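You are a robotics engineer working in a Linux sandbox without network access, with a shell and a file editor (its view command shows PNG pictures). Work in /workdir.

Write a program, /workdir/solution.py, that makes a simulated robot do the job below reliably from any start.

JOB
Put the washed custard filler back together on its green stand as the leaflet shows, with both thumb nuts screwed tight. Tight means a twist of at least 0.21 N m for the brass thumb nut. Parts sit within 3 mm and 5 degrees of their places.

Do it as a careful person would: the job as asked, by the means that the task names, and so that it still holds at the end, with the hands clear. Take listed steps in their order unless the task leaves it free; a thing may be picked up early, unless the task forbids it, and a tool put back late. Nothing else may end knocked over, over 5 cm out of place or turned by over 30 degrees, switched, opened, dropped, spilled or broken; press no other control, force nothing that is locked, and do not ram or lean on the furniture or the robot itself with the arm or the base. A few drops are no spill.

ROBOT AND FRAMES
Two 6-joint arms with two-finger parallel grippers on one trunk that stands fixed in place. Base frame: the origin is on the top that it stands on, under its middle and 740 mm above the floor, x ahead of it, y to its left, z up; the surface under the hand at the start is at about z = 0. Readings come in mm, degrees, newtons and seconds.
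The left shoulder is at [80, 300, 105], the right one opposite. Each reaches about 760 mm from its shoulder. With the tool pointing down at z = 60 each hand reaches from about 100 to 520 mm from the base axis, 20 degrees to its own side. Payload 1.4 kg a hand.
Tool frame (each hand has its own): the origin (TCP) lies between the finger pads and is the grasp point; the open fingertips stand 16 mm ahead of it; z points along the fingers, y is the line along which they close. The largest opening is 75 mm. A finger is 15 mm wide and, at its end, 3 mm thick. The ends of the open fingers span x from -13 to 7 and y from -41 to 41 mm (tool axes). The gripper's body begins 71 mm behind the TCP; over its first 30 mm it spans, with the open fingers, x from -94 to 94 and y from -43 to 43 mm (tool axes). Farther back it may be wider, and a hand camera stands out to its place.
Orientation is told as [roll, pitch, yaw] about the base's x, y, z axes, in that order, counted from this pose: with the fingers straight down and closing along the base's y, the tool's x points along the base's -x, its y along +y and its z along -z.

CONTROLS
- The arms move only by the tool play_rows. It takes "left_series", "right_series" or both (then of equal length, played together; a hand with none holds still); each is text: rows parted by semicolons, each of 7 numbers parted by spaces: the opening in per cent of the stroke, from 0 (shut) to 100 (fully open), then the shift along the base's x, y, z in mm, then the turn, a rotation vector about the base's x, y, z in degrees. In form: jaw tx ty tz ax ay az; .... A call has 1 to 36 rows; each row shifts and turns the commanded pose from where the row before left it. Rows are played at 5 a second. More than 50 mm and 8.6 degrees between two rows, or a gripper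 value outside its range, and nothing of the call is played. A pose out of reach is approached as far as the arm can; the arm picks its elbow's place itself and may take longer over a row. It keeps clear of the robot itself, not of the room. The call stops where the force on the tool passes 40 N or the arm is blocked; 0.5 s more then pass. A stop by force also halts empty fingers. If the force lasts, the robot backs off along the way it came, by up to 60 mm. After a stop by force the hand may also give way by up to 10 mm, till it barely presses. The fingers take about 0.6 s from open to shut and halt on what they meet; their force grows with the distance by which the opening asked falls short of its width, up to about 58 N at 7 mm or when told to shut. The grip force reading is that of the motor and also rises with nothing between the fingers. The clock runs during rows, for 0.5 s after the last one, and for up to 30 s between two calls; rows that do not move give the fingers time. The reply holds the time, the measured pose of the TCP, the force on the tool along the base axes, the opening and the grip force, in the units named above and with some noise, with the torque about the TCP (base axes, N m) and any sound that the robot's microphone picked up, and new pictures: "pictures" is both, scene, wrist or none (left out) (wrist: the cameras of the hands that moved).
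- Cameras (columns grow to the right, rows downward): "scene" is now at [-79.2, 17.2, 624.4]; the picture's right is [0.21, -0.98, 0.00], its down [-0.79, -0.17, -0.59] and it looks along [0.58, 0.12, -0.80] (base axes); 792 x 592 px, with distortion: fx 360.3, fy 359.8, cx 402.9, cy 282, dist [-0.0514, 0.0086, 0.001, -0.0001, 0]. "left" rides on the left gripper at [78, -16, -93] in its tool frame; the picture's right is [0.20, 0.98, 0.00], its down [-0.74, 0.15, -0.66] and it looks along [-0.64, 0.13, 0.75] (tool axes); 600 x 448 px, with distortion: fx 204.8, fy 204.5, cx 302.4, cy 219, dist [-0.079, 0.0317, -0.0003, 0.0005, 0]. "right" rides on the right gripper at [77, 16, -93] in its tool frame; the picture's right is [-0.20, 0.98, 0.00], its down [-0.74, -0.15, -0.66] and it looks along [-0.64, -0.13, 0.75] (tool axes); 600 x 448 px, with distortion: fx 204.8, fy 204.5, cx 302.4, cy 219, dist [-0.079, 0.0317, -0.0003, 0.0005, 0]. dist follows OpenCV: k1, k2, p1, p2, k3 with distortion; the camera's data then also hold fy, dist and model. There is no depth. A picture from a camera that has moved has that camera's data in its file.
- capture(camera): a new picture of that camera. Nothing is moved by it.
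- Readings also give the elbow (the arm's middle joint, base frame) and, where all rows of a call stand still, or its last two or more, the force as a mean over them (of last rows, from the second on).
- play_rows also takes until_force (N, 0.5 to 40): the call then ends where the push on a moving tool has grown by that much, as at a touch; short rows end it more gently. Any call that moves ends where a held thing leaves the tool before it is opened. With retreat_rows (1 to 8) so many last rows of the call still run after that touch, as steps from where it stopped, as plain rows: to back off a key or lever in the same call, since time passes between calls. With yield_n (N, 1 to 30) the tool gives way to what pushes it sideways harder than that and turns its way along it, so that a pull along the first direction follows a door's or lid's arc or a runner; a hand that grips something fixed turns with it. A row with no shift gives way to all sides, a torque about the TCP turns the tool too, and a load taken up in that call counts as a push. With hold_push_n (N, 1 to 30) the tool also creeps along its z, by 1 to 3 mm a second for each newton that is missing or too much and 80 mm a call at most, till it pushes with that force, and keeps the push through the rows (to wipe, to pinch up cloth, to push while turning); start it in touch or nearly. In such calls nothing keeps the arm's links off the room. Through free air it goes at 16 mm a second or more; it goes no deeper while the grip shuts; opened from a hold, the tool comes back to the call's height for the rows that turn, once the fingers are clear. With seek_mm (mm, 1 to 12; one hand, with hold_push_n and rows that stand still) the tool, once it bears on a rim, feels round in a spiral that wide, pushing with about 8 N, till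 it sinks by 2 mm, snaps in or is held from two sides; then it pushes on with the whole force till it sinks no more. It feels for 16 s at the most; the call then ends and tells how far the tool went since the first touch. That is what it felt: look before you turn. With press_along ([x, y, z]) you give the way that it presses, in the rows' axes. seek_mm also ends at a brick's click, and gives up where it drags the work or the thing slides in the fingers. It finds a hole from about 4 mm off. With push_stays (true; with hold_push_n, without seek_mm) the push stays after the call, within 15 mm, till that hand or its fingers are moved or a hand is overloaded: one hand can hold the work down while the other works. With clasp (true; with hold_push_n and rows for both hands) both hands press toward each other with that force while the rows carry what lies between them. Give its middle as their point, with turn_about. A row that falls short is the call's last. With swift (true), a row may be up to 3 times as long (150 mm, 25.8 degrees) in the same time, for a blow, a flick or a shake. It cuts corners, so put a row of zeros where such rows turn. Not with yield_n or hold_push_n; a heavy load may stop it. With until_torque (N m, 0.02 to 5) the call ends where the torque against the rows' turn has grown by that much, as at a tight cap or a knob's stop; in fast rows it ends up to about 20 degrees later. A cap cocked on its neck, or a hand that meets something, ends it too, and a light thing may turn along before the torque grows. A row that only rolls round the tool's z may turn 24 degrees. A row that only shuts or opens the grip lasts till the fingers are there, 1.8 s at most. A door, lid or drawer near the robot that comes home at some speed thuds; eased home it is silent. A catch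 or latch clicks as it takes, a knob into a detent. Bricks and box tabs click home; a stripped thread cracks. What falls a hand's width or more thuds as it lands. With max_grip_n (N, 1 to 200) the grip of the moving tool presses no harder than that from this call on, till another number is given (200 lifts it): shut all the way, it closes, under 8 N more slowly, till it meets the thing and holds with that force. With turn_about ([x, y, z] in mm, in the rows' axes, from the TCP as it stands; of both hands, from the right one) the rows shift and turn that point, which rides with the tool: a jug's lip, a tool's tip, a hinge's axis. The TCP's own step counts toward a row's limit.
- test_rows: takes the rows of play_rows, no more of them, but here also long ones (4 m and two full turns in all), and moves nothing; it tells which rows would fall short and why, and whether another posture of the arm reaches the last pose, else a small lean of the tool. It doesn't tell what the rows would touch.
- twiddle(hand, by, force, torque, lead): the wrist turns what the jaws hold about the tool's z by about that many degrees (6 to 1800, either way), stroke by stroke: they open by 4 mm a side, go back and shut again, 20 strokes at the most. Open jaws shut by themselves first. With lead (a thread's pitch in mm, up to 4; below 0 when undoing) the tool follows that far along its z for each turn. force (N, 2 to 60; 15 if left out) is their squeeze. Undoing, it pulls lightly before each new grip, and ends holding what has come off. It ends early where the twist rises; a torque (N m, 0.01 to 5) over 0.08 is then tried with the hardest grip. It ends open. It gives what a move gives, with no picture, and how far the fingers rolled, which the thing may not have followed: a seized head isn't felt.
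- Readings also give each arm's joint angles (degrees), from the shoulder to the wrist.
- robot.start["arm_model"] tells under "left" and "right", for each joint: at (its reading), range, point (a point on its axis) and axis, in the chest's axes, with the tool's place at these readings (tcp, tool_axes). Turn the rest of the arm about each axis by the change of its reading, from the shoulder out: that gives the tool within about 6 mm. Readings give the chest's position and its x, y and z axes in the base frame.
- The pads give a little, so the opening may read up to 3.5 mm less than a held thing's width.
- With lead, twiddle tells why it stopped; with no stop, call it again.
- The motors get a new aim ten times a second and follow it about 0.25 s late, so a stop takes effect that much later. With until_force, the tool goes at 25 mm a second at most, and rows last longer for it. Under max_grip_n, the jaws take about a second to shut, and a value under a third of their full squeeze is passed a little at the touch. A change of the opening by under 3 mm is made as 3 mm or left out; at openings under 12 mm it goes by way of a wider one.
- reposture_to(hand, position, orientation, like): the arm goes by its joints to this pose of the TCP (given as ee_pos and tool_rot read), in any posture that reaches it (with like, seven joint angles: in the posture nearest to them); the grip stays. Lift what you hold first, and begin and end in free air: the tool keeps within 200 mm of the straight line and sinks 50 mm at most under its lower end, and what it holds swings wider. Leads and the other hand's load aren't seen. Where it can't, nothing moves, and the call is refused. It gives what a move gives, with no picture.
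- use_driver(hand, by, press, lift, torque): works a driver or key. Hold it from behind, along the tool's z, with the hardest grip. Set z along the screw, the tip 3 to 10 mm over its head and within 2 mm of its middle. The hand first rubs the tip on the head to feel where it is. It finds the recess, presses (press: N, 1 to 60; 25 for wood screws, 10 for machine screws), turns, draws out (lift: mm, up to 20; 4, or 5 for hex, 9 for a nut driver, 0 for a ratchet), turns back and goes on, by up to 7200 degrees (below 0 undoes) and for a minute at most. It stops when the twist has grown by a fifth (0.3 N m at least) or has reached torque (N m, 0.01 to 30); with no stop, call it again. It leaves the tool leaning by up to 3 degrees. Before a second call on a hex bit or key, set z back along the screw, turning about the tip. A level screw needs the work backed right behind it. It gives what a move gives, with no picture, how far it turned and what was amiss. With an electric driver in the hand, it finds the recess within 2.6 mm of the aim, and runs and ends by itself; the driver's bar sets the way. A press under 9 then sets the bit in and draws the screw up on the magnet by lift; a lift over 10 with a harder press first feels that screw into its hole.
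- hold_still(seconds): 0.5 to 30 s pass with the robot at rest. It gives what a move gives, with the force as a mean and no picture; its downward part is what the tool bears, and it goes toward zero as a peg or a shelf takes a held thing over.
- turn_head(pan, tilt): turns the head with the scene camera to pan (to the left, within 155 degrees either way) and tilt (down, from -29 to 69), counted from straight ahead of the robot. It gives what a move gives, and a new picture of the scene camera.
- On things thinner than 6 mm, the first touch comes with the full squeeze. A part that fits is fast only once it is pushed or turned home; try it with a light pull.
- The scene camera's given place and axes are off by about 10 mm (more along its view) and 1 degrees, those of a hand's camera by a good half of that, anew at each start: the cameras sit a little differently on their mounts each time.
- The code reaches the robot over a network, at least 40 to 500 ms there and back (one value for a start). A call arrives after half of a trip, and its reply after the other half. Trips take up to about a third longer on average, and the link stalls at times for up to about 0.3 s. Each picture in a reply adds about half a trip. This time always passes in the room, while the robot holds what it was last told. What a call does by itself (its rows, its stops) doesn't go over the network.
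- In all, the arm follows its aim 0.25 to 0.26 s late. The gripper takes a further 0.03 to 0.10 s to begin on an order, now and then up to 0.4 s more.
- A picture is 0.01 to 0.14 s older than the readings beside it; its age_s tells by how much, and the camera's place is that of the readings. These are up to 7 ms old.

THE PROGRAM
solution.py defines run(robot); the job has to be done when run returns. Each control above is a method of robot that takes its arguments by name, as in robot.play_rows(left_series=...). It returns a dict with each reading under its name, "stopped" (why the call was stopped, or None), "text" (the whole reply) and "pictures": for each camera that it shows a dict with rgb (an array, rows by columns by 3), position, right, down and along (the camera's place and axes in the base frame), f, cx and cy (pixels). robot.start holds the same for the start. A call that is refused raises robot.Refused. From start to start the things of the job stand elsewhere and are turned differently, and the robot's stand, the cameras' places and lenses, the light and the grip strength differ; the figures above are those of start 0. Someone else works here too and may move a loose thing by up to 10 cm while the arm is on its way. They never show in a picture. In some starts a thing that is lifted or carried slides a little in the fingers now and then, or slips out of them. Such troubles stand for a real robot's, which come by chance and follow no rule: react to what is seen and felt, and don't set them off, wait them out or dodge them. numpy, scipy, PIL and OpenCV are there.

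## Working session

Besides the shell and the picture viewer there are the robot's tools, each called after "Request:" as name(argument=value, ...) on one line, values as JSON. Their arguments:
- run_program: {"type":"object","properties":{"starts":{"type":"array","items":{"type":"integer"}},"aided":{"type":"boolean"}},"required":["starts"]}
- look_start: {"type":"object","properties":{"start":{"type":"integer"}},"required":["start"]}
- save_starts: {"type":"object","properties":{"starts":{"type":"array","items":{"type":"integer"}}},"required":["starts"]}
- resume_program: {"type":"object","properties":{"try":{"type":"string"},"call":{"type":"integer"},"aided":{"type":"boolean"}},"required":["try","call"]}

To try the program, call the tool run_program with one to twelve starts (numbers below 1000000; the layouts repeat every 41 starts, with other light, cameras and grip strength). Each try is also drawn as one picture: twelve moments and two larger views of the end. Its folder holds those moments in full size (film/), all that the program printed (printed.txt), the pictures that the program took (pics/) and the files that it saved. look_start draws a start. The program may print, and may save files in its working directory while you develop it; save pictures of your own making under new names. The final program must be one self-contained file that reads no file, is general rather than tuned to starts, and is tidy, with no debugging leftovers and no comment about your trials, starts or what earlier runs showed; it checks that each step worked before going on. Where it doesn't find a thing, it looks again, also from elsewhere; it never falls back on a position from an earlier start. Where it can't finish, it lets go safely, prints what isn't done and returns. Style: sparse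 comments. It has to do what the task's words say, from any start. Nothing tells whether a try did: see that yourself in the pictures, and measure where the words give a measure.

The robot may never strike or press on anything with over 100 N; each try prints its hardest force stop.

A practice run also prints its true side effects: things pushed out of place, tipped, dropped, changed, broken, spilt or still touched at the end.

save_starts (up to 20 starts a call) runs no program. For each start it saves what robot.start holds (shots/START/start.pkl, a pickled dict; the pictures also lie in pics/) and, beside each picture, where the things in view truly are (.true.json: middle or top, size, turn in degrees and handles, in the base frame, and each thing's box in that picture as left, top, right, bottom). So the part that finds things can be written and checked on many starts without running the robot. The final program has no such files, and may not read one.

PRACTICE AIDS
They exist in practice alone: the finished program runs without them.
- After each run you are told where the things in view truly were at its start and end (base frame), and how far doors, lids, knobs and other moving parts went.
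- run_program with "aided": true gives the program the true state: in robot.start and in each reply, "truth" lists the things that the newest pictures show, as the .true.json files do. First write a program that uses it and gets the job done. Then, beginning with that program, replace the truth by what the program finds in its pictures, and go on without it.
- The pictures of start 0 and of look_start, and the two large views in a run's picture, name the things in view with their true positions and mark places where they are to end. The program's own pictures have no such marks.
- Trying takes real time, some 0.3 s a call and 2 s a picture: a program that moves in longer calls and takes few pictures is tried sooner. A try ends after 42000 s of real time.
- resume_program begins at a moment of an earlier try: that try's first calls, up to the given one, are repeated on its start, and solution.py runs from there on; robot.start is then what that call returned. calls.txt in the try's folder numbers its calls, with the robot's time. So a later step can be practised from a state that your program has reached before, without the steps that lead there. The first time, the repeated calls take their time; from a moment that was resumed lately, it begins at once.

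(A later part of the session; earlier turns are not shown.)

```bash
cd /workdir && sed -n 420,780p src/p7_job.py
```

```text
    def set_aside(self, arm):
        self.put_down(arm, chain(rests(self.world, arm.held), [arm.held.origin[None]]))

    def relay(self, part, suits):
        """Moves a part to the first free place that suits; tells whether there was one."""
        for stops in rests(self.world, part):
            if plan_move(self.world, part, stops, 40).arm and suits(stops):
                self.put_down(self.pick(part, stops, 40), chain([stops], rests(self.world, part)))
                part.failed = []
                return True
        return False

    def clear_away(self, part, other):
        near = Obstacles([(other.shape, other.pose)])
        return self.relay(part, lambda stops: near.gap([(part.shape, stops[0])], 46, False) > 45)

    def shove(self, part):
        """Pushes a part out of a corner with the shut fingers; tells whether there was a way."""
        plan, shift = plan_push(self.world, part)
        if not plan.arm:
            return False
        _, arm, start, arm.jaw = plan
        self.take_turn(arm)
        self.overlook(arm, part, start)
        if self.reach_for(arm, part, start) is not None:
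            arm.shift(shifted(arm.tool(), shift), 4)
            part.former, part.pose = part.pose, shifted(part.pose, (arm.tool() - start)[:3, 3] * [1, 1, 0])
            part.failed, part.strayed, part.seen_from = [], True, np.inf
            self.rise(arm, part.over(start) + 20)
        return True

    def make_way(self, part, places, rise):
        """Moves a part to where it can be taken in a way that suits its place, or else into the open, or
        else moves what hinders it."""
        world = self.world
        if movable(world, part):
            if self.relay(part, lambda stops: onward(world, part, stops, places, rise)):
                return
            if not part.awkward or self.clear_away(part, part):
                part.awkward = True
                return
        others = neighbours(world, part)
        if any(movable(world, part, [other]) and self.clear_away(other, part) for other in others):
            return
        part.cornered = True
        if movable(world, part) and self.clear_away(part, part) or self.shove(part):
            return
        part.failed = []
        if not any(self.clear_away(other, part) for other in others):
            if part.match < 1.3:
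                world.reject(part)
            raise Trouble(f'no way to bring the {part.kind}')

    def uncover(self, kind):
        """Moves a strip that may lie on a missing part."""
        for part in chain(*map(self.loose, STRIPS[::-1])):
            if part.origin is None and self.clear_away(part, part):
                return
        raise Missing(f'a {kind} is not to be found')

    def aimed(self, arm, place, height):
        """The tool's pose that holds the part over a place on the stand with its foot at a height."""
        M = self.calibration.stand() @ shifted(place, (height - place[2, 3]) * UP) @ inverse(arm.grip)
        return arm.eased(M, LEAN + 2, arm.grip[:3, 3], arm.held.kind in STRIPS)

    def foot(self, arm):
        return inverse(self.calibration.stand()) @ arm.tool() @ arm.grip

    def inspect(self, arm):
        """Checks the held part, and measures it if the last move took a picture."""
        self.check_hold(arm)
        if arm.name in arm.reply.get('pictures', {}):
            self.world.weigh(self.look(arm), arm)

    def arrive(self, arm, seat):
        """Brings the held part over its seat. A strip would hide the stand, so it stops beside it first."""
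        kind, planner = arm.held.kind, Planner(self.world, arm)
        height = max(FITS[kind].entry + 14, 132)
        if kind in STRIPS:
            over, *sides = (self.aimed(arm, shifted(seat, [x, 0, 0]), height) for x in (0, -65, 65))
            stops = [arm.solve(M) for M in sides if arm.stretched(M) <= arm.stretched(over)]
            stops = [q for q in stops if arm.room(q) > 1 and planner.gap(q, arm.span()) > 15]
            for q in sorted(stops, key=lambda q: length(q - arm.angles())):
                self.travel(arm, q, picture=True)
                self.inspect(arm)
        self.travel(arm, arm.solve(self.aimed(arm, seat, height)), picture=True)
        self.inspect(arm)

    def enter(self, arm, seat):
        """Starts the held part on its guides and returns where they are, or None. Each miss makes the
        places near it less likely, and the next try goes to the likeliest."""
        kind = arm.held.kind
        fit, guides = FITS[kind], box([0], GUIDES.get(kind, [0]), [0])
        asides = RNG.normal(0, [1, 1, 0, 0, 0, .25], (200, 6)) * (1 + fit.catch) / 2
        asides = np.vstack([np.zeros(6), asides, -asides])
        spots = np.array([apply(nudge(seat, d), guides)[:, :2] for d in asides])
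        hits, odds = np.exp(-(length(spots[:, None] - spots).max(2) / fit.catch) ** 2), np.ones(len(asides))
        place, depth = seat, 7.5 if kind in (*STRIPS, 'nut') else 10
        for _ in range(14):
            over = self.aimed(arm, place, fit.entry + 5)
            arm.settle(over, .8 + fit.catch / 3, 2)
            path = [*arm.approach(over), *arm.straight(over, self.aimed(arm, place, fit.entry - depth), 2)]
            arm.play(arm.aims(path), 1, picture=kind in STRIPS)
            if self.foot(arm)[2, 3] > fit.entry - depth + 3.5:
                arm.play(arm.aims(path[-1:], 2.5), 1, picture=kind in STRIPS)
            self.inspect(arm)
            at = apply(self.foot(arm), guides)
            inside, near = at[:, 2] < fit.entry - depth + 4.5, length(spots - at[:, :2]) < fit.catch
            odds *= np.where((near | ~inside).all(1), 1, .15)
            if inside.all():
                return nudge(seat, odds @ asides / odds.sum())
            odds *= np.where(near.all(1), .3, 1)
            place = nudge(seat, asides[(hits @ odds).argmax()])
            self.rise(arm, fit.entry + 7 - at[:, 2].min(), kind, picture=True)
            self.inspect(arm)
        return None

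    def lower(self, arm, place):
        """Lowers the held part on its guides, swaying it where it passes the threads or sticks. A strip that
        hangs by one end would jam, so each try starts level with its higher end."""
        kind, stalls = arm.held.kind, 0
        height, threaded, guides = FITS[kind].release, GUIDES.get(kind) == STUDS, box([0], GUIDES.get(kind, [0]), [0])
        z = apply(self.foot(arm), guides)[:, 2].max()
        while self.foot(arm)[2, 3] > height + 1.5 and stalls < (5 if threaded else 2):
            if stalls or threaded and z > THREAD_END - 4:
                goal, start = max(z - 10, height - 2), RNG.uniform(0, 360)
                tools = [self.aimed(arm, shifted(place, 2.5 * np.sin(6 * np.pi * t) * about(2, start + 180 * t)[0]),
                                    z + t * (goal - z)) for t in np.arange(-4 if stalls else 1, 25) / 24]
                arm.play(arm.aims(arm.solve(np.array(tools))), 1, picture=threaded)
                self.inspect(arm)
            else:
                goal = max(z - 18, height)
                arm.shift(self.aimed(arm, place, goal), 3)
            before, z = z, apply(self.foot(arm), guides)[:, 2].max()
            stalls = stalls + 1 if z > (before + goal) / 2 else 0

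    def push(self, arm, home, most):
        """Pushes down to the tool pose home, harder while nothing gives; tells whether it got there.
        If the part shoots home, it slips in the fingers, which limits the blow."""
        force = 4
        left = arm.tool()[2, 3] - home[2, 3]
        while force <= most and abs(arm.bend(arm.angles(), force)).max() < 21:
            path = arm.solve(np.array([shifted(home, max(left - ahead, 0) * UP) for ahead in (2, 3, 4)]))
            if not arm.play(arm.aims(path, [force - 2, force - 1, force]), 1):
                break
            before, left = left, arm.tool()[2, 3] - home[2, 3] + GIVE * max(force - 10, 0)
            if left > before - 1:
                if left < (1.2 if force > 8 else 0):
                    return True
                force += 4
        return False

    def press(self, part, seat):
        """Pushes a part home, gripped so that it stays straight; returns the arm. A piston that is nearly
        down is pushed by its collar instead, which also sets it upright."""
        kind, proud, opening = part.kind, part.seat[2, 3] - seat[2, 3], FITS[part.kind].width + 12
        options = [(cost, M) for cost, tools in grasps(Part(kind, self.calibration.stand() @ seat)) for M in tools]
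        costs, tools = map(np.array, zip(*options))
        for arm in sorted(self.arms, key=parked):
            k = Planner(self.world, arm, [part], PARK).best(tools, opening, proud + 15, kind, 2 * costs)[1]
            if k is not None:
                break
        else:
            raise Trouble(f'the {kind} cannot be pressed')
        self.take_turn(arm)
        arm.jaw, home = opening, shifted(tools[k], 3 * UP)
        grasp = shifted(home, proud * UP)
        self.hover(arm, shifted(grasp, (part.over(grasp) + 10) * UP), 2)
        arm.settle(grasp, 1.)
        if kind == 'piston' and proud < 5:
            self.push(arm, shifted(home, -16.5 * UP), 24)
        else:
            arm.set_jaw(0, 45)
            self.push(arm, home, 36)
        arm.relax()
        arm.set_jaw(opening)
        self.rise(arm, part.over(grasp) + proud + 15, kind, picture=True)
        return arm

    def on_seat(self, arm, part, seat):
        """How far the part stands above its seat, by up to three looks; None if it is not there."""
        view, tried, heights = self.look(arm), [arm.angles()], []
        while True:
            found = self.world.seated(view, part, seat, FITS[part.kind].entry + 3 - seat[2, 3])
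            if found is not None:
                heights.append(found[2, 3] - seat[2, 3])
                if not part.home:
                    part.seat, part.former = shifted(seat, heights[-1] * UP), self.calibration.stand() @ found
            if heights and (heights[-1] < 2 or heights[-1] > 4 and part.kind in PUSH_FITS) or len(tried) == 3:
                return min(heights, default=None)
            view = self.peek(arm, apply(self.calibration.stand() @ part.seat, part.shape.corners), tried, 15,
                             distances=(130, 220))

    def verify(self, arm, part):
        """Makes sure that a part which was let go at its station is home."""
        seat = shifted(part.seat, (FITS[part.kind].seat - part.seat[2, 3]) * UP)
        for presses in range(3):
            proud = self.on_seat(arm, part, seat)
            if proud is None:
                self.world.doubt(part)
                raise Trouble(f'the {part.kind} is not in its place')
            if proud < (2 if part.kind in PUSH_FITS and not presses else 2.8):
                part.seat, part.home = seat, True
                return
            part.seat = shifted(seat, proud * UP)
            if part.kind not in PUSH_FITS:
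                part.pose, part.seat = part.former, None
                break
            arm = self.press(part, seat)
        raise Trouble(f'the {part.kind} is not right down')

    def insert(self, arm, seat):
        """Takes the held part down its guides; tells whether the fingers may open."""
        kind = arm.held.kind
        fit = FITS[kind]
        try:
            place = self.enter(arm, seat)
            if place is None:
                return False
            if kind in FORCES:
                self.push(arm, self.aimed(arm, place, fit.seat), FORCES[kind])
            else:
                self.lower(arm, place)
        except Lost as lost:
            print(lost)
            return True
        return self.foot(arm)[2, 3] < max(fit.entry - 9, fit.release + 4.5)

    def mount(self, arm, stations):
        """Puts the held part on the first of the stations that its grip allows."""
        part, kind = arm.held, arm.held.kind
        for y in stations:
            k = Planner(self.world, arm).setting(kind, arm.grip, *self.goal(kind, y))[1]
            if k is not None:
                break
        else:
            return self.set_aside(arm)
        seat = settings(kind, pose([0, y, FITS[kind].seat]))[k]
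        self.arrive(arm, seat)
        if not self.insert(arm, seat):
            self.rise(arm, 20, kind)
            self.set_aside(arm)
            for piston in self.placed('piston') * (kind == 'bar'):
                self.press(piston, piston.seat)
            raise Trouble(f'the {kind} does not go in')
        part.seat = seat
        self.release(arm)
        self.verify(arm, part)

    def install(self, kind):
        """Does the next thing that brings a part of this kind nearer its place."""
        world, free = self.world, self.free(kind)
        for arm in self.arms:
            if arm.held:
                return self.mount(arm, free) if arm.held.kind == kind and not arm.held.cornered else self.set_aside(arm)
        for part in world.parts:
            part.cornered = False
            if part.seat is not None and not part.home:
                return self.verify(min(self.arms, key=parked), part)
        if world.unsettled:
            self.seek(lambda: not any(part.doubted for part in world.parts), 7)
        if not self.seek(lambda: self.loose(kind)):
            return self.uncover(kind)
        loose = self.loose(kind)
        costs = {(part, y): plan_move(world, part, *self.goal(kind, y)).cost for part in loose for y in free}
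        order = min(permutations(free), key=lambda ys: sum(min(costs[pair], 200) for pair in zip(loose, ys)))
        part, y = min(zip(loose, order), key=costs.get)
        if costs[part, y] == np.inf:
            return self.make_way(part, *self.goal(kind, y))
        self.mount(self.pick(part, *self.goal(kind, y)), [y, *free])

    def clamp(self):
        """Screws both nuts down evenly, since one alone would tip the plate, and tightens them in turn."""
        nuts = self.placed('nut')
        for nut, lowest in zip(nuts, (CLAMPED + .4, CLAMPED - 2)):
            screwer = Screwer(self, nut)
            screwer.run_down(lowest)
            screwer.leave()
        for count in range(8):
            screwer = Screwer(self, nuts[count % 2])
            turned = screwer.tighten()
            screwer.leave()
            if count > 1 and turned < 15:
                self.clamped = True
                return
        raise Trouble('the nuts keep turning')

    def recover(self):
        """Frees the hands after something went wrong."""
        for arm in self.arms:
            if not parked(arm):
                guarded = arm.guarded()
                arm.relax()
                arm.snags += 1
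                if arm.held and (arm.snags > 3 or not self.holds(arm)):
                    self.let_go(arm)
                    continue
                if not arm.held and arm.jaw < arm.opening - 3:
                    arm.set_jaw(min(arm.opening + 14, 75))
                if guarded:
                    self.back_off(arm)
                if Planner(self.world, arm).gap(arm.angles(), arm.opening) < 12:
                    self.rise(arm, 35, arm.held and arm.held.kind)

    def persist(self, action, done, tries):
        troubled = False
        while tries > 0:
            tries -= 1
            try:
                if troubled:
                    self.recover()
                troubled = False
                action()
            except self.mishaps as trouble:
                print(trouble)
                troubled = True
                tries -= 10 * isinstance(trouble, Missing)
            if done():
                return
        raise Trouble('too many tries have failed')

    def fill(self, kind):
        def advance():
            return self.install(kind) if self.free(kind) else self.clamp()

        def done():
            return not self.free(kind) and (self.clamped or kind != 'nut')

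        self.persist(advance, done, 24 + 4 * len(STEPS[kind]))

    def withdraw(self):
        for arm in self.arms:
            if arm.held:
                self.put_down(arm, chain([arm.held.origin[None]], rests(self.world, arm.held)))
            self.park(arm)

    def undone(self):
        left = [f'{len(self.free(kind))} x {kind} not in place' for kind in STEPS if self.free(kind)]
        return left + ['nuts not tight'] * (not self.clamped)


def run(robot):
    job = Job(robot)
    try:
        job.survey()
        for kind in STEPS:
            job.fill(kind)
    except job.mishaps as trouble:
        print('Giving up:', trouble)
    try:
        job.persist(job.withdraw, lambda: all(parked(arm) and not arm.held for arm in job.arms), 8)
    except Trouble:
        print('Not done: the hands are not clear')
    print('Not done: ' + ', '.join(job.undone()) if job.undone() else 'The filler is together and both nuts are tight.')
```

```bash
cd /workdir && for r in runs/08[0156]_*; do n=$(grep -v "^\[" $r/printed.txt 2>/dev/null | wc -l); if [ -f $r/log.txt ]; then echo "$r $(tail -1 $r/log.txt | cut -c1-22) :: $(grep '>>' $r/log.txt | sed 's/.*>> //' | sort | uniq -c | grep -v 'is together' | sed 's/  */ /g; s/the //' | tr '\n' ';' | cut -c1-330)"; else echo "$r final :: $(sort $r/printed.txt | uniq -c | grep -v 'is together'| sed 's/  */ /g; s/the //' | tr '\n' ';' | cut -c1-300)"; fi; done
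```

```text
runs/080_start1000 final :: 
runs/080_start1001 final :: 
runs/080_start1002 final ::  1 nozzle is not where it was;
runs/080_start1003 final ::  1 bar cannot be taken as planned; 1 bar is not in the fingers; 1 barrel is not in the fingers; 2 nut is not in the fingers; 1 piston cannot be taken as planned;
runs/080_start1004 final ::  1 nozzle is not where it was;
runs/080_start1005 final :: 
runs/080_start1006 final ::  1 bar does not go in; 1 barrel cannot be taken as planned; 1 barrel is not in the fingers;
runs/080_start1007 final ::  1 bar cannot be taken as planned; 1 right arm was stopped: it fell short;
runs/080_start1008 final :: 
runs/080_start1009 final :: 
runs/080_start1010 final ::  1 nut is not where it was;
runs/080_start1011 final ::  1 no way to bring nozzle; 1 left hand has met something; 1 left hand has nowhere to look from; 1 nozzle is not in its place; 1 right hand has nowhere to look from;
runs/081_start1012 [755 1893s p188] >> Th ::  1 bar does not go in;
runs/081_start1013 [551 1461s p124] >> Th ::  1 nozzle is not where it was;
runs/081_start1014 [632 1456s p118] >> Th :: 
runs/081_start1015 [681 3050s p253] >> No ::  1 Giving up: too many tries have failed; 1 Not done: 1 x nozzle not in place, 3 x valve not in place, 3 x barrel not in place, 1 x plate not in place, 2 x nut not in place, 3 x piston not in place, 1 x bar not in place, nuts not tight; 3 a nozzle is not to be found; 7 gasket is not in the fingers; 3 left hand has nowhere to loo
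runs/081_start1016 [706 1838s p134] >> Th :: 
runs/081_start1017 [693 1805s p130] >> Th :: 
runs/081_start1018 [563 1457s p118] >> Th :: 
runs/081_start1019 [574 1646s p136] >> Th ::  1 barrel is not in the fingers; 1 nozzle is not in the fingers; 1 right arm was stopped: it fell short;
runs/081_start1021 [589 1606s p120] >> Th :: 
runs/081_start1022 [625 1698s p128] >> Th ::  1 nozzle is not in the fingers;
runs/081_start1023 [597 1642s p136] >> Th ::  2 left arm was stopped: it fell short;
runs/081_start1024 [631 1647s p120] >> Th ::  1 nozzle is not where it was;
runs/085_start1026 [700 1903s p126] >> Th ::  1 nut is not in the fingers; 1 right arm was stopped: it fell short;
runs/085_start1027 [838 1965s p153] >> Th ::  1 left arm was stopped: stopped in row 6 (left hand): the arm was blocked; the commanded pose is now the measured one; 1 left hand has met something; 1 nozzle is not where it was;
runs/085_start1028 [633 1618s p127] >> Th ::  1 nozzle is not in the fingers; 1 nozzle is not where it was;
runs/085_start1029 [592 1686s p124] >> Th ::  1 bar is not in the fingers;
runs/085_start1032 [590 1522s p127] >> Th ::  1 piston is not in the fingers;
runs/085_start1033 [721 1596s p122] >> Th :: 
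runs/085_start1034 [644 1503s p118] >> Th :: 
runs/085_start1035 [958 1748s p143] >> Th ::  1 left arm was stopped: it fell short;
runs/085_start1036 [555 1545s p121] >> Th ::  1 nozzle is not in the fingers;
runs/085_start1037 [689 1793s p150] >> Th ::  1 nozzle is not in the fingers; 1 nozzle is not where it was; 1 valve is not in the fingers;
runs/085_start1038 [707 1768s p164] >> Th ::  1 left hand has nowhere to look from; 1 nut is not where it was;
runs/085_start1039 [772 1799s p142] >> Th ::  1 nut cannot be taken as planned; 1 nut is not in the fingers;
runs/086_start123019 [696 1810s p132] >> Th :: 
runs/086_start123022 [611 1645s p137] >> Th ::  1 left arm was stopped: it fell short; 1 nozzle is not where it was;
runs/086_start205023 [993 2983s p207] >> Th ::  3 bar cannot be taken as planned; 2 left hand has nowhere to look from; 2 nozzle cannot be taken as planned; 1 nozzle is not in its place; 1 nozzle is not in the fingers; 1 nozzle is not where it was; 1 right arm was stopped: it fell short;
runs/086_start205027 [559 1422s p115] >> Th :: 
runs/086_start41000 [580 1481s p115] >> Th :: 
runs/086_start410010 [1201 2107s p178] >> T ::  1 no free way for left arm; 1 gasket is not in the fingers; 1 nozzle is not where it was; 3 nut is not in the fingers;
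runs/086_start41005 [577 1493s p123] >> Th ::  1 nut is not where it was;
runs/086_start41006 [518 1567s p117] >> Th ::  1 nozzle is not where it was;
runs/086_start41015 [638 1502s p122] >> Th :: 
runs/086_start41036 [905 1648s p137] >> Th ::  2 left arm was stopped: it fell short; 3 nut cannot be taken as planned;
runs/086_start82024 [704 2162s p149] >> Th ::  1 plate is not in the fingers;
runs/086_start82031 [572 1538s p121] >> Th :: 
```

```bash
cd /workdir && cat src/dev.py | head -200; cat src/x0.py; cat dbg.py; ls runs/086_start205023 | head -30
```

```text
# ---- dev hooks
import pickle, time, os, sys
np.set_printoptions(precision=2, suppress=True, linewidth=190)
REC = []
def draw(view, items, scale=1.5):
    im = cv2.resize(np.uint8(view.image[..., ::-1].clip(0, 255)), None, fx=scale, fy=scale, interpolation=cv2.INTER_CUBIC)
    for shape, M, col in items:
        for u in (view.project(visible_edges(view, shape, M)[0]) + .5) * scale - .5:
            if 0 <= u[0] < im.shape[1] - 1 and 0 <= u[1] < im.shape[0] - 1: im[int(round(u[1])), int(round(u[0]))] = col
    return im
class Spy:
    def __init__(s, robot, calls=0): s.truth = []; s.r, s.start, s.Refused, s.calls, s.t, s.pics = robot, robot.start, robot.Refused, calls, 0, 0
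    def note(s, T):
        s.truth = T
        with open('truth.pkl', 'ab') as f: pickle.dump((s.calls, s.pics, T), f)
    def __getattr__(s, name):
        if name.startswith('_'): raise AttributeError(name)
        def call(**kw):
            if time.time() - T0 > CAP or s.t > SIMCAP: raise RuntimeError('cap')
            r = getattr(s.r, name)(**kw); s.calls += 1; s.t = r.get('time_s', s.t); s.pics += bool(r.get('pictures'))
            if r.get('truth'): s.note(r['truth'])
            if name == 'test_rows': return r
            if r.get('stopped') and 'torque' not in r['stopped'] or any('reach' in k or 'sound' in k or 'heard' in k for k in r): say('!!', name, r.get('stopped'), {k: str(v)[:100] for k, v in r.items() if 'reach' in k or 'sound' in k or 'heard' in k})
            return r
        return call
SPY = None; T0 = time.time(); CAP = 1500; SIMCAP = 1e9
import builtins, re, traceback
def say(*a):
    with open('log.txt', 'a') as f: builtins.print('[%d %.0fs p%d]' % (SPY.calls, SPY.t, SPY.pics), *a, file=f)
    if ECHO: builtins.print(*a)
ECHO = False
palm = lambda side: PALM
def print(*a):
    if isinstance(a[-1], (ArithmeticError, LookupError, ValueError)): say(traceback.format_exc())
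    say('>>', *a); REC.append('%d %s' % (SPY.calls, ' '.join(map(str, a))[:70]))
def shape_key(shape):
    for k in ('STAND', 'PEDESTAL', 'FOOT', 'RAILS', 'LEAFLET', 'LINKS[0]', 'LINKS[1]', 'LINKS[2]', 'PALM', 'camera(1)', 'camera(-1)', *('SHAPES["%s"]' % k for k in SHAPES)):
        if eval(k) is shape: return k
    return 'fingers(%d)' % round(2 * (shape.high[1] - 27))
def keep(tag, view, **more):
    d = dict(tag=tag, image=np.uint8(view.image.clip(0, 255).round()), raw=view.raw, pose=view.pose, focal=view.focal, middle=view.middle, lens=view.lens, call=SPY.calls, truth=SPY.truth, bodies=[(shape_key(s), M) for s, M in view.bodies], **more)
    d.pop('image'); os.makedirs('v', exist_ok=True); pickle.dump(d, open('v/%03d_%s.pkl' % (view.n, tag), 'wb'))
def snap(tag, view, items):
    os.makedirs('o', exist_ok=True); cv2.imwrite('o/%03d_%s.jpg' % (view.n, tag), draw(view, items), [1, 93])
_vi = View.__init__
def vi(s, picture, *a): _vi(s, picture, *a); s.raw = np.asarray(picture['rgb']); s.n = SPY.pics if SPY else 0
View.__init__ = vi
_g = World.gauge
def g(s, view):
    before = inverse(view.eye(s.calibration.x)) @ s.calibration.stand(); ok = _g(s, view); M = s.calibration.stand()
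    Q = np.array(quality([view], s.reference, M)); jump = offset(view.pose @ before, M)
    if Q[2] < .18 and not ok: return ok
    if VERBOSE or not ok or length(jump[:3]) > 2.5 and getattr(s, 'ready', 0) and not view.blurred: say('gauge', ok, Q, 'jump', jump, 'stand', M[:2, 3], round(heading(M[:3, 0]), 2))
    snap('stand', view, [(s.reference, M, (0, 255, 255))]); return ok
World.gauge = g
_r = World.refine
def r(s, view, part, sigma, *a):
    before = part.pose; ok = _r(s, view, part, sigma, *a)
    if sigma != 6 and (VERBOSE or not ok): say('refine', part.kind, ok, np.array(quality([view], part.shape, part.pose)), 'at', part.pose[:3, 3], 'lean %.1f' % lean(part.pose), 'jump', offset(part.pose, before))
    if sigma != 6: snap(part.kind, view, [(part.shape, part.pose, (0, 255, 255))]); keep(part.kind, view, M=part.pose)
    return ok
World.refine = r
_s = Arm.settle
def st(s, M, *a, **k):
    n = SPY.calls; ok = _s(s, M, *a, **k)
    if VERBOSE: say('settle', SPY.calls - n, offset(s.tool(), M))
    return ok
Arm.settle = st
_w = World.weigh
def wg(s, view, arm):
    g0 = arm.grip; ok = _w(s, view, arm); M = view.pose @ inverse(s.calibration.mount(arm.side)) @ arm.grip; F = inverse(s.calibration.stand()) @ M
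    if VERBOSE or not ok: say('weigh', arm.held.kind, ok, np.array(quality([view], arm.held.shape, M)), 'jump', offset(arm.grip, g0), 'foot', F[:3, 3], 'up', np.degrees(F[:2, 2]))
    snap('held', view, [(arm.held.shape, M, (0, 255, 255))]); keep('held_' + arm.held.kind, view, M=M, tool=M @ inverse(arm.grip), opening=arm.opening, side=arm.side); return ok
World.weigh = wg
_se = World.seated
def se(s, view, part, seat, proud):
    r = _se(s, view, part, seat, proud); M = s.calibration.stand() @ (seat if r is None else r)
    say('   q', part.kind, r is not None, np.array(quality([view], part.shape, M)))
    snap('seat', view, [(part.shape, M, (0, 255, 255))]); keep('seat_' + part.kind, view, M=M, S=s.calibration.stand(), seat=seat); return r
World.seated = se
_p = Arm.play
def pl(s, aims=(), still=0, **k):
    ok = _p(s, aims, still, **k)
    with open('plays.pkl', 'ab') as f: pickle.dump(dict(call=SPY.calls, side=s.side, aim=s.aim, q=s.q, force=s.force, moment=s.moment, foot=inverse(s.calibration.stand()) @ s.tool() @ (s.grip if s.held else pose(PAD)), held=s.held and s.held.kind, ok=ok, still=still), f)
    if VERBOSE and (s.held or 'max_grip_n' in k):
        F = inverse(s.calibration.stand()) @ s.tool() @ s.grip if s.held else s.tool()
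        say('   play', s.name[0], 'foot' if s.held else 'tool', F[:3, 3], np.degrees(F[:2, 2]).round(1), 'yaw %.1f' % heading(F[:3, 0]), 'pull', s.pull().round(1), 'F', s.force, 'op', s.opening, s.reply[s.name + '_grasp_force'])
    return ok
Arm.play = pl
_pm = plan_move
def plan_move(world, part, places, rise, arms=None, skip=()):
    t = time.process_time(); r = _pm(world, part, places, rise, arms, skip)
    if VERBOSE and arms: say('plan', part.kind, part.pose[:2, 3].round(), 'cost %.0f' % r[0], '' if r[1] is None else (r[1].name, r[1].solve(r[2]).round(), holdinfo(part, r[2])), '%.1fs' % (time.process_time() - t))
    return r
def holdinfo(part, T):
    H = inverse(part.pose) @ T; t = np.degrees(np.arctan2(-H[2, 0], -H[2, 2]))
    return '%.0f' % t + ('/%.0f' % apply(H, PAD)[1] if part.kind in STRIPS else '') + 'f' * bool(abs(H[2, 1]) > .7)
VERBOSE = True
def inventory(w): say('parts', [(p.kind, *p.pose[:3, 3].round().astype(int).tolist(), round(float(p.match), 1)) for p in w.parts], 'missing', w.missing(), list(w.fixtures))
def checkpoint(job, tag):
    w = job.world
    d = dict(clamped=job.clamped, calls=SPY.calls, pics=SPY.pics, cal=job.calibration.__dict__, has=w.has_stand, bound=w.bound, start=job.robot.start,
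             parts=[{k: (v.name if k == 'arm' and v else v) for k, v in p.__dict__.items() if k != 'shape'} for p in w.parts], fixtures={k: v[1] for k, v in w.fixtures.items()},
             arms=[{k: v for k, v in a.__dict__.items() if k not in ('robot', 'calibration', 'held', 'reply')} for a in job.arms])
    pickle.dump(d, open('ck_%s.pkl' % tag, 'wb')); say('checkpoint', tag)
def restore(robot, path):
    global SPY
    d = pickle.load(open(path, 'rb')); SPY = Spy(robot, d['calls']); SPY.pics = d['pics']; SPY.start = d['start']; job = Job(SPY); w = job.world
    job.calibration.__dict__.update(d['cal']); w.has_stand, w.bound = d['has'], d['bound']; w.fixtures = {k: (dict(rails=RAILS, leaflet=LEAFLET)[k], M) for k, M in d['fixtures'].items()}
    for a, e in zip(job.arms, d['arms']): a.sent = forward(a.side, e['aim']); a.__dict__.update(e); a.reply = {}
    for e in d['parts']:
        p = Part(e['kind'], e['pose']); p.__dict__.update(e); w.parts.append(p)
        if p.arm: p.arm = [a for a in job.arms if a.name == p.arm][0]; p.arm.held = p
    job.clamped = d.get('clamped', False); w.ready = 1
    return job
def fresh(robot):
    global SPY
    SPY = Spy(robot); return Job(SPY)
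def truths(job, name='', zmin=-99):
    T = {(t['name'].split()[-1], *[round(v, 1) for v in t['centre']], round(t['tilt'])) for a in job.arms for t in a.reply.get('truth', []) if name in t['name'] and t['centre'][2] > zmin}
    return sorted(T)
def logged(cls, name, show=lambda a, r: r):
    f = getattr(cls, name)
    def w(*a, **k):
        r = f(*a, **k); say(name, show(a, r)); return r
    setattr(cls, name, w)
logged(Job, 'on_seat', lambda a, r: (a[2].kind, float(a[3][1, 3]), r if r is None else round(float(r), 1)))
logged(Job, 'push'); logged(Screwer, 'run_down', lambda a, r: (r, a[0].arm.name, a[0].sweep, a[0].tilt, a[0].nut.seat[2, 3].round(2))); logged(Screwer, 'tighten', lambda a, r: round(r))
logged(Job, 'pick', lambda a, r: (a[1].kind, r.name, a[1].origin[:3, 3].round().tolist(), holdinfo(Part(a[1].kind, r.grip), pose()) + 'C' * a[1].cornered))
logged(Job, 'put_down')
logged(Job, 'enter', lambda a, r: (a[1].held.kind, r is not None and offset(r, a[2])[[0, 1, 5]].round(1))); logged(Job, 'lower', lambda a, r: a[0].foot(a[1])[:3, 3].round(1))
_fo = Arm.follow
def fo(s, path, *a, **k):
    u = s.unsure; ok = _fo(s, path, *a, **k)
    with open('follow.pkl', 'ab') as f: pickle.dump(dict(call=SPY.calls, side=s.side, miss=offset(s.tool(), s.reach(path[-1])), dq=s.angles() - path[-1], q=s.q, pull=s.pull(), n=len(path), held=s.held and s.held.kind, ok=ok, unsure=u, room=s.room(path[-1])), f)
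    return ok
Arm.follow = fo
_ad = World.adopt
def ad(s, part):
    if getattr(s, 'ready', 0): say('adopt', part.kind, part.middle().round(), 'lean %.0f match %.2f' % (lean(part.pose), part.match))
    _ad(s, part)
World.adopt = ad
_sc = World.scan
def sc(s, view):
    m = s.missing(); t = time.process_time(); _sc(s, view)
    if m:
        say('scan', 'head' if view.blurred else 'hand', m, '->', s.missing(), '%.1fs' % (time.process_time() - t))
        snap('scan', s.prepare(view, s.parts), [(p.shape, p.pose, (0, 0, 255) if p.doubted else (0, 255, 255)) for p in s.parts]); keep('scan', view, blurred=view.blurred)
World.scan = sc
_su = Worker.survey
def su(s):
    if not getattr(s.world, 'ready', 0): _su(s); inventory(s.world); checkpoint(s, 'ready'); s.world.ready = 1
Worker.survey = su
_fi = Job.fill
ONLY = None
def fi(s, kind):
    if ONLY and kind not in ONLY: return
    if s.free(kind) or kind == 'nut' and not s.clamped: _fi(s, kind); checkpoint(s, kind)
    if kind == UNTIL: raise Trouble('until')
Job.fill = fi
UNTIL = None
_run, _Job = run, Job
def whole(job):
    global Job
    Job = lambda robot: job
    try: _run(SPY)
    except Exception: say(traceback.format_exc()); REC.append(traceback.format_exc()[-120:])
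    builtins.print(' | '.join(REC)[-500:], 'cpu %.0f wall %.0f rss %d' % (time.process_time(), time.time() - T0, __import__('resource').getrusage(0).ru_maxrss / 1000))
logged(Worker, 'back_off'); logged(World, 'doubt', lambda a, r: (a[1].kind, a[1].middle().round().tolist(), sys._getframe(2).f_code.co_name))
logged(Job, 'relay', lambda a, r: (a[1].kind, r, a[1].middle().round().tolist(), round(lean(a[1].pose))))
# practice drops: DROPS = {kind: share of the way to the stand}
DROPS = {}
_ar = Job.arrive
def ar(s, arm, seat):
    kind = arm.held.kind
    if kind in DROPS:
        share = DROPS.pop(kind); q = arm.solve(s.aimed(arm, seat, max(FITS[kind].entry + 14, 124)))
        try: path = arm.swing(Planner(s.world, arm).route(q))
        except Trouble: return _ar(s, arm, seat)
        path = path[:max(int(share * len(path)), 1)]; s.move(arm, path); say('DROP', kind, apply(arm.tool() @ arm.grip, arm.held.shape.centre).round())
        arm.set_jaw(FITS[kind].width + 14); raise Lost('dropped')
    return _ar(s, arm, seat)
Job.arrive = ar
def practice(job, chance=.7):
    g = np.random.default_rng(int(job.robot.start['pictures']['scene']['rgb'].sum()) + SEED)
    for kind in STEPS:
        if g.random() < chance * (.5 if kind in ('gasket', 'plate') else 1): DROPS[kind] = g.uniform(.1, .85)
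    job.clamped = True
SEED = 0
START = int((re.findall(r'start(\d+)', os.getcwd()) or [0])[0])
logged(Worker, 'examine', lambda a, r: (a[1].kind, a[1].middle().round().tolist(), round(lean(a[1].pose)), round(float(a[1].match), 1))); logged(Job, 'shove', lambda a, r: (r, a[1].kind, a[1].middle().round().tolist())); logged(Job, 'let_go')

def run(robot):
    global VERBOSE, UNTIL, CAP
    VERBOSE = False; UNTIL = None; CAP = 7000
    whole(fresh(robot))
import pickle,cv2,numpy as np
import lib
from lib import *
from mont import mont
np.set_printoptions(precision=2,suppress=True,linewidth=200)
def given(p): return pose(p['position'],Rotation.from_matrix(np.array([p['right'],p['down'],p['along']]).T).as_matrix())
def draw(view,items,scale=2,im=None,col=(0,255,255)):
    if im is None: im=cv2.resize(np.uint8(view.image[...,::-1].clip(0,255)),None,fx=scale,fy=scale,interpolation=cv2.INTER_CUBIC)
    for shape,M,*c in items:
        X=visible_edges(view,shape,M)[0] if len(shape.edges) else apply(M,shape.surface())
        for u in (view.project(X)+.5)*scale-.5:
            if 0<=u[0]<im.shape[1]-1 and 0<=u[1]<im.shape[0]-1: im[int(round(u[1])),int(round(u[0]))]=c[0] if c else col
    return im
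def armbodies(d,h):
    s=SIDES[h];L=links(s,np.delete(d[h+'_joint angles'],2))
    return list(zip(LINKS,L))+[(fingers(75),L[3]),(palm(s),L[3]),(camera(s),L[3]),(PEDESTAL,pose([60,300*s,0]))]
calls.txt
ck_bar.pkl
ck_barrel.pkl
ck_gasket.pkl
ck_nozzle.pkl
ck_nut.pkl
ck_piston.pkl
ck_plate.pkl
ck_ready.pkl
ck_valve.pkl
film
film.png
follow.pkl
log.txt
o
pics
plays.pkl
printed.txt
solution.py
v
```

```bash
cd /workdir && ls runs/086_start205023/o | sed -n 40,110p | tr '\n' ' '; cat mo.py; python mo.py 086_start205023 3 039_held 040_seat 041_seat 042_seat 045_nozzle 117_nozzle
```

```text
031_seat.jpg 031_stand.jpg 032_nozzle.jpg 033_nozzle.jpg 034_held.jpg 034_stand.jpg 035_seat.jpg 035_stand.jpg 036_nozzle.jpg 038_nozzle.jpg 039_held.jpg 039_stand.jpg 040_seat.jpg 040_stand.jpg 041_seat.jpg 041_stand.jpg 042_seat.jpg 042_stand.jpg 043_scan.jpg 043_stand.jpg 044_scan.jpg 045_nozzle.jpg 045_stand.jpg 046_nozzle.jpg 046_stand.jpg 047_nozzle.jpg 047_stand.jpg 048_nozzle.jpg 048_stand.jpg 049_nozzle.jpg 049_stand.jpg 050_scan.jpg 050_stand.jpg 051_nozzle.jpg 051_stand.jpg 052_nozzle.jpg 052_stand.jpg 054_nozzle.jpg 054_stand.jpg 055_nozzle.jpg 056_scan.jpg 057_scan.jpg 058_scan.jpg 059_scan.jpg 060_nozzle.jpg 060_stand.jpg 061_scan.jpg 061_stand.jpg 062_scan.jpg 063_scan.jpg 064_nozzle.jpg 064_scan.jpg 064_stand.jpg 065_nozzle.jpg 066_scan.jpg 067_scan.jpg 068_scan.jpg 069_scan.jpg 070_scan.jpg 070_stand.jpg 071_scan.jpg 072_nozzle.jpg 073_scan.jpg 073_stand.jpg 074_nozzle.jpg 075_scan.jpg 076_scan.jpg 076_stand.jpg 077_scan.jpg 078_scan.jpg 078_stand.jpg """mo.py RUN cols name...: montage of overlays"""
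import cv2,glob,numpy as np,sys
c=int(sys.argv[2]); I=[]
for n in sys.argv[3:]:
    f=sorted(glob.glob('/workdir/runs/%s/o/%s*'%(sys.argv[1],n)))[0]
    im=cv2.resize(cv2.imread(f),(640,478),interpolation=cv2.INTER_AREA); cv2.putText(im,f.split('/')[-1],(5,18),0,.55,(0,255,0),1); I.append(im)
while len(I)%c: I.append(I[0]*0)
cv2.imwrite('/tmp/m.png',np.vstack([np.hstack(I[k:k+c]) for k in range(0,len(I),c)]))
```

```bash
cd /workdir && cat src/p3_vision.py; cat seat.py; head -40 prof.py
```

```text
# ---------------------------------------------------------------- vision

# log red/green, log blue/green and log brightness against the table: middle, then half width.
COLOURS = {
    'green': ((-.47, -.15, -1.15), (.26, .17, .8)), 'blue': ((-.6, .58, -.7), (.35, .33, .8)),
    'red': ((1.15, -.25, -1.5), (.6, .35, 1.)), 'walnut': ((.43, -.42, -1.1), (.15, .2, .6)),
    'beech': ((.26, -.39, -.55), (.11, .15, .55)), 'brass': ((.38, -.85, -1.15), (.28, .4, .85)),
    'amber': ((.2, -.48, -.45), (.15, .38, .55)), 'steel': ((.05, -.11, -.55), (.07, .075, .45)),
    'black': ((0, 0, -2.3), (.25, .25, 1.05)),
}


def blur(image, sigma):
    return cv2.GaussianBlur(image, (0, 0), sigma)


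def sample(image, u):
    u = u.astype(np.float32)
    return cv2.remap(image, u[..., 0], u[..., 1], cv2.INTER_LINEAR, borderMode=cv2.BORDER_REPLICATE)


class View:
    """A picture, the camera's pose, and the bodies (shape, pose) that may hide things in it."""

    def __init__(self, picture, M, bodies=()):
        self.pose, self.bodies = M, list(bodies)
        self.focal = np.array([picture['f'], picture['fy']])
        self.middle = np.array([picture['cx'], picture['cy']])
        self.lens = np.array(picture['dist'], float)
        self.image = blur(np.asarray(picture['rgb'])[..., :3].astype(np.float32), .6)
        self.maps, self.blurred = {}, False

    def project(self, X):
        c = apply(inverse(self.pose), X)
        p = c[..., :2] / c[..., 2:].clip(1e-3)
        x, y = p[..., 0], p[..., 1]
        r = np.minimum(x * x + y * y, 5)
        k1, k2, p1, p2, k3 = self.lens
        g = 1 + r * (k1 + r * (k2 + r * k3))
        bent = x * g + 2 * p1 * x * y + p2 * (r + 2 * x * x), y * g + p1 * (r + 2 * y * y) + 2 * p2 * x * y
        return np.stack(bent, -1) * self.focal + self.middle

    def frames(self, X, border=5):
        u = self.project(X)
        return ((u > border) & (u < np.array(self.image.shape[1::-1]) - 1 - border)).all(-1)

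    def shows(self, X, bodies=None):
        ok, eye, bodies = self.frames(X), self.pose[:3, 3], bodies or self.bodies
        centres = np.reshape([apply(M, shape.centre) - eye for shape, M in bodies], (-1, 3))
        along = ((X - eye) @ centres.T / length(X - eye)[:, None]).clip(0)
        near = length(centres) ** 2 - along ** 2 < np.square([shape.radius + 1 for shape, _ in bodies])
        for (shape, M), passing in zip(bodies, near.T):
            passing = passing & ok
            if passing.any() and shape is not FOOT:
                local = inverse(M)
                ok[passing] = ~shape.hides(apply(local, X[passing]), apply(local, eye), .6)
        return ok

    def normals(self, X, D):
        u = self.project(X)
        t = self.project(X + .05 * D) - u
        return u, t[:, ::-1] * [1, -1] / (length(t)[:, None] + 1e-9)

    def cached(self, key, make):
        """Keeps the maps that were used last."""
        self.maps[key] = self.maps.pop(key) if key in self.maps else make()
        if len(self.maps) > 15:
            del self.maps[next(iter(self.maps))]
        return self.maps[key]

    def tones(self):
        L = np.log(self.image + 6)
        some = L[::4, ::4].reshape(-1, 3)
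        bright = some[(np.ptp(some, axis=1) < .25) & (some[:, 1] >= np.percentile(some[:, 1], 60))]
        L -= np.median(bright if len(bright) > 50 else some, 0)
        return np.dstack([L[..., 0] - L[..., 1], L[..., 2] - L[..., 1], L[..., 1]])

    def likeness(self, colour):
        tones = self.cached('tones', self.tones)
        if colour == 'pale':
            return np.float32((length(blur(tones, 1)[..., :2]) < .13) & (tones[..., 2] > -1.1))
        if colour == 'white':
            pale, size = self.likeness('pale'), (41, 41) if self.blurred else (151, 151)
            around = cv2.blur(pale * tones[..., 2], size) / (cv2.blur(pale, size) + 1e-3)
            return np.float32(pale * ((tones[..., 2] - around) / .15).clip(0, 1))
        middle, width = np.float32(COLOURS[colour])
        return 1 / (1 + np.square((tones - middle) / width).sum(2) ** 3)

    def relief(self):
        """Sharp shading within white areas, which the table's soft veins lack."""
        L = blur(self.cached('tones', self.tones)[..., 2], .8)
        steep = (cv2.Sobel(L, -1, 1, 0) ** 2 + cv2.Sobel(L, -1, 0, 1) ** 2) / .2 ** 2
        return blur(np.float32(cv2.erode(self.likeness('pale'), np.ones((5, 5))) * steep / (steep + 1)), 1.5)

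    def tint(self, colour, sigma):
        return self.cached((colour, sigma), lambda: blur(self.cached(colour, lambda: self.likeness(colour)), sigma))

    def directions(self):
        """Edge direction as a doubled angle, of length near 1 on a clear edge."""
        L = np.log(self.image + 25)
        gx, gy = cv2.Sobel(L, -1, 1, 0) / 8, cv2.Sobel(L, -1, 0, 1) / 8
        xx, yy, xy = (gx * gx).sum(2), (gy * gy).sum(2), (gx * gy).sum(2)
        return np.dstack([xx - yy, 2 * xy]) / (xx + yy + .02 ** 2)[..., None]

    def grain(self, sigma):
        return self.cached(sigma, lambda: blur(self.cached('directions', self.directions), sigma))

    def nearest_edges(self, u, n, reach):
        """Signed distance along n to the edge nearest each pixel u, and a weight for it."""
        t = np.arange(-reach - 1, reach + 1.01, .5)
        across = u[:, None] + t[:, None] * n[:, None]
        along = (n[:, ::-1] * [1, -1])[:, None]
        profile = sum(sample(self.image, across + k * along) for k in (-1, 0, 1)) / 3
        slope = length(profile[:, 2:] - profile[:, :-2])
        a, b, c = slope[:, :-2], slope[:, 1:-1], slope[:, 2:]
        at = t[2:-2] + .25 * (a - c) / np.minimum(a - 2 * b + c, -1e-6)
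        weight = ((b >= a) & (b > c)) * b * b / (b * b + 60)
        best = np.arange(len(u)), (weight * np.exp(-(t[2:-2] / reach) ** 2)).argmax(1)
        return np.where(weight[best] > 0, at[best], 0), weight[best]


def doubled(n):
    return np.c_[n[:, 0] ** 2 - n[:, 1] ** 2, 2 * n[:, 0] * n[:, 1]]


def visible_edges(view, shape, M):
    curves = shape.outline(apply(inverse(M), view.pose[:3, 3]))
    X, D = apply(M, curves[:, :3]), curves[:, 3:] @ M[:3, :3].T
    seen = view.shows(X)
    return X[seen], D[seen], seen.mean() if len(seen) else 0.


def colour_probes(view, shape, M):
    """Points that should show the shape's colour, and points around them that should not."""
    eye, P = apply(inverse(M), view.pose[:3, 3]), shape.painted.probes
    inside = shape.painted.hides(2 * P - eye, eye)
    usable = view.shows(apply(M, P))
    if shape.painted is not shape:
        usable &= ~shape.hides(P + 25 * (eye - P) / length(eye - P)[:, None], eye)
    return apply(M, P[usable & inside]), apply(M, P[usable & ~inside])


def rate(view, shape, M, nudges=np.zeros((1, 6)), sigma=.5):
    """For each nudge of M: how well the edges match, how well the colour does, and the share in sight."""
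    turns = turn(nudges[:, 3:]).transpose(0, 2, 1)

    def pixels(X):
        return view.project((X - M[:3, 3]) @ turns + M[:3, 3] + nudges[:, None, :3])

    X, D, share = visible_edges(view, shape, M)
    edge, colour = np.zeros((2, len(nudges)))
    if len(X) < 6:
        return edge, colour, 0.
    skip = len(X) // 160 + 1 if len(nudges) > 1 else 1
    X, n = X[::skip], view.normals(X[::skip], D[::skip])[1]
    edge = (sample(view.grain(sigma), pixels(X)) * doubled(n)).sum(2).mean(1)
    if not len(shape.cones):
        # A flat part seen edge-on would match any pair of lines.
        eye = apply(inverse(M), view.pose[:3, 3]) - shape.centre
        edge *= min(1, .65 + abs(eye[2]) / length(eye[::2]))
    if shape.colour:
        for points, sign in zip(colour_probes(view, shape, M), (1, -.6)):
            if len(points):
                colour += sign * sample(view.tint(shape.colour, sigma), pixels(points)).mean(1)
    return edge, colour, share


def search(views, shape, M, cov, count=400, rounds=4):
    """The best matching pose near M, by narrowing rounds of random tries."""
    start, loose = M, np.linalg.inv(cov)
    scale = max(view.focal[0] / length(view.pose[:3, 3] - M[:3, 3]) for view in views)
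    for _ in range(rounds):
        blurred = scale * (np.sqrt(np.trace(cov[:3, :3])) + np.radians(np.sqrt(cov[5, 5])) * shape.radius / 2) / 5
        sigma = min((.5, 1, 2, 4), key=lambda s: abs(np.log(s / blurred)))
        nudges = RNG.multivariate_normal(np.zeros(6), cov, count)
        nudges[0] = 0
        away = nudges + offset(M, start)
        score = -.002 * (away @ loose * away).sum(1)
        rated = [rate(view, shape, M, nudges, sigma) for view in views]
        total = sum(share for _, _, share in rated) + 1e-6
        score += sum((edge + .6 * colour) * share for edge, colour, share in rated) / total
        best = nudges[np.argsort(-score)[:max(6, count // 40)]]
        M, cov = nudge(M, (best[0] + best.mean(0)) / 2), np.cov(best.T) + cov / 12
    return M


def fit(views, shape, M, prior, cov, reaches=(4, 3, 2, 2)):
    """Refines M on the edges, given a prior pose; also returns what the pictures alone tell of it."""
    loose, known = np.linalg.inv(cov), np.zeros((6, 6))
    for reach in reaches:
        rows = [np.zeros((0, 8))]
        for view in views:
            X, D, _ = visible_edges(view, shape, M)
            if len(X):
                u, n = view.normals(X, D)
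                slope = np.stack([((view.project(X + .01 * e) - u) * n).sum(1) for e in np.eye(3)], 1) / .01
                rows.append(np.c_[slope, np.radians(np.cross(X - M[:3, 3], slope)),
                                  np.transpose(view.nearest_edges(u, n, reach))])
        rows = np.vstack(rows)
        J, miss, weight = rows[:, :6], rows[:, 6], rows[:, 7]
        d = np.zeros(6)
        for width in reach * np.array([1, .5, .3, .25, .25]):
            w = weight / (1 + ((miss - J @ d) / width) ** 2) / .8 ** 2
            known = J.T @ (J * w[:, None])
            d = np.linalg.solve(known + loose, J.T @ (w * miss) + loose @ offset(prior, M))
        M = nudge(M, d)
    return M, known


def quality(views, shape, M):
    """Edge match, colour match, and the greatest share in sight."""
    rated = np.array([[*np.ravel(r[:2]), r[2]] for r in (rate(view, shape, M) for view in views)])
    weight = rated[:, 2] ** 2 + 1e-9
    return (*(weight @ rated[:, :2] / weight.sum()), rated[:, 2].max())


def merit(view, shape, M, sigma=.5):
    edge, colour, share = rate(view, shape, M, sigma=sigma)
    ends = 0 if len(shape.cones) else crosswise(view, shape, M)
    return (edge[0] + .6 * colour[0]) * min(1, share / .3) + ends


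def extent(view, shape, M):
    """How many spots of the picture the edges pass through."""
    return len(np.unique(np.round(view.project(visible_edges(view, shape, M)[0]) / 3), axis=0))


def slid(view, shape, M):
    """The best place for a strip along its own line, which its long edges leave open."""
    places = [M @ pose([0, y, 0]) for y in range(-84, 85, 6)]
    return max(places, key=lambda place: merit(view, shape, place, 1))


def crosswise(view, shape, M):
    """How well the ends and holes of a strip match."""
    X, D, _ = visible_edges(view, shape, M)
    across = abs(D @ M[:3, 1]) < .95 * length(D)
    if not across.any():
        return 0.
    u, n = view.normals(X[across], D[across])
    return max((sample(view.grain(1), u[None]) * doubled(n)).sum() / (len(u) + 25), 0)


def aligned(view, shape, M):
    """M, or the place along a strip's own line where its ends and holes match far better."""
    best = max((M @ pose([0, y, 0]) for y in range(-50, 51, 2)), key=lambda place: crosswise(view, shape, place))
    return best if crosswise(view, shape, best) > 2 * crosswise(view, shape, M) + .09 else M


def locate(views, shape, M, cov, **effort):
    return fit(views, shape, search(views, shape, M, cov, **effort), M, cov)[0]


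def patches(view, colour, height, size):
    """Places (x, y, yaw) where an oblong of this colour and size may lie at this height, the likeliest first."""
    long = size[1] > 60
    cell = 4 if long else 3
    x, y = np.mgrid[-60:760:cell, -700:860:cell].astype(float)
    grid = np.dstack([x, y, 0 * x + height])
    u, distance = view.project(grid), length(grid - view.pose[:3, 3])
    seen = view.frames(grid) & (distance < (3.6 if long or view.blurred else 2.1) * view.focal[0])
    top = np.float32(sample(view.tint('pale' if colour == 'white' else colour, 1), u) * seen)
    yaws, heat = np.arange(0, 180, 6) if long else np.zeros(1), []
    if colour == 'white':
        bright = blur(sample(view.cached('tones', view.tones)[..., 2], u).clip(-1, .3), 3)
        heat = [10 * blur(sample(view.relief(), u), 3) * blur(top, 3) ** 3 * np.exp(2 * bright)
                * np.sqrt(view.focal[0] / distance)]
    else:
        n = int(np.hypot(*size) / 2 / cell) + 5
        square = np.dstack([*np.mgrid[-n:n + 1, -n:n + 1] * cell, np.zeros((2 * n + 1,) * 2)])
        for yaw in yaws:
            out = (abs(square @ about(2, yaw))[..., :2] - np.divide(size, 2)).max(2)
            core, rim = out <= 0, (out > 3) & (out < 15)
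            heat.append(cv2.filter2D(top, -1, np.float32(core / core.sum() - .8 * rim / rim.sum())))
    best, heat = np.argmax(heat, 0), np.float32(np.max(heat, 0))
    peaks = (heat >= cv2.dilate(heat, np.ones((11, 11)))) & (heat > .1)
    return np.c_[x[peaks], y[peaks], yaws[best[peaks]]][np.argsort(-heat[peaks])]
from off import *
import off
k=int(sys.argv[1]);out=[]
class W(World):
    def __init__(s,v): s.parts=[];s.v=v;s.calibration=s
    def stand(s): return s.v.d['S']
    def prepare(s,v,*a): return v
for f in sorted(glob.glob('/workdir/runs/%s/v/*seat*.pkl'%sys.argv[2]))[k::2]:
    v=lv(f);kind=f.split('_')[-1][:-4];seat=v.d['seat'];p=Part(kind,pose());S=v.d['S']
    r=off._se(W(v),v,p,seat,FITS[kind].entry+3-seat[2,3]);c=apply(S@seat,p.shape.centre)
    T=[t for t in v.d['truth'] if t['name'].endswith(kind) and length((t['centre']-c)[:2])<15];tp=T[0]['centre'][2]-c[2] if T else None
    M=S@(seat if r is None else r);B=v.bodies;q=np.array(quality([v],p.shape,M));v.bodies=[b for b in B if b[0] is not STAND]+[(p.shape,M)]
    out.append((f[14:],kind,None if r is None else r[2,3]-seat[2,3],tp,q,np.array(quality([v],STAND,S))))
pickle.dump(out,open('/tmp/s%d.pkl'%k,'wb'))
NEXT=dict(gasket=['nozzle'],nozzle=['valve','barrel'],valve=['barrel'],barrel=['plate','piston'],plate=['nut','piston','bar'])
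for f in sorted(glob.glob('/workdir/runs/%s/v/*seat*.pkl'%sys.argv[2]))[k::2]:
    v=lv(f);y=v.d['seat'][1,3];k0=f.split('_')[-1][:-4];v.bodies.append((SHAPES[k0],v.d['M']))
    for kind in NEXT.get(k0,[]):
        seat=pose([0,0 if kind in STRIPS else 122 if kind=='nut' else y,FITS[kind].seat]);r=off._se(W(v),v,Part(kind,pose()),seat,FITS[kind].entry+3-seat[2,3])
        if r is not None: print('FALSE',f,kind,quality([v],SHAPES[kind],v.d['S']@r))
from dbg import *
import glob,sys
def load(f):
    d=pickle.load(open(f,'rb'));v=View(dict(rgb=d['raw'],f=d['focal'][0],fy=d['focal'][1],cx=d['middle'][0],cy=d['middle'][1],dist=d['lens']),d['pose']);v.raw=d['raw'];return v,d
def virt(v,M,c,half,size=440,gain=1):
    X=apply(M,c);d=X-v.pose[:3,3];D=length(d);d/=D;r=np.cross(d,M[:3,2]);r/=length(r);dn=np.cross(d,r)
    g=(np.arange(size)-(size-1)/2)/size*2*half
    P=X+g[None,:,None]*r+g[:,None,None]*dn;u=v.project(P).astype(np.float32)
    im=cv2.remap(v.raw,u[...,0],u[...,1],cv2.INTER_CUBIC)
    im=np.uint8(255*(im/255.*gain).clip(0,1)**.7)
    return View(dict(rgb=im,f=D*size/2/half,fy=D*size/2/half,cx=(size-1)/2,cy=(size-1)/2,dist=[0]*5),pose(v.pose[:3,3],np.c_[r,dn,d])),im[...,::-1].copy()
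if __name__=='__main__':
    ims=[]
    for k in sys.argv[2:]:
        for f in sorted(glob.glob(f'runs/{sys.argv[1]}/v/*show_{k}.pkl')):
            v,d=load(f);s=SHAPES[k];vv,im=virt(v,d['M'],s.centre,s.radius*1.15,gain=1.3);ims.append(im)
        while len(ims)%4: ims.append(ims[-1]*0)
    mont(ims,'/tmp/m.png',4)
```

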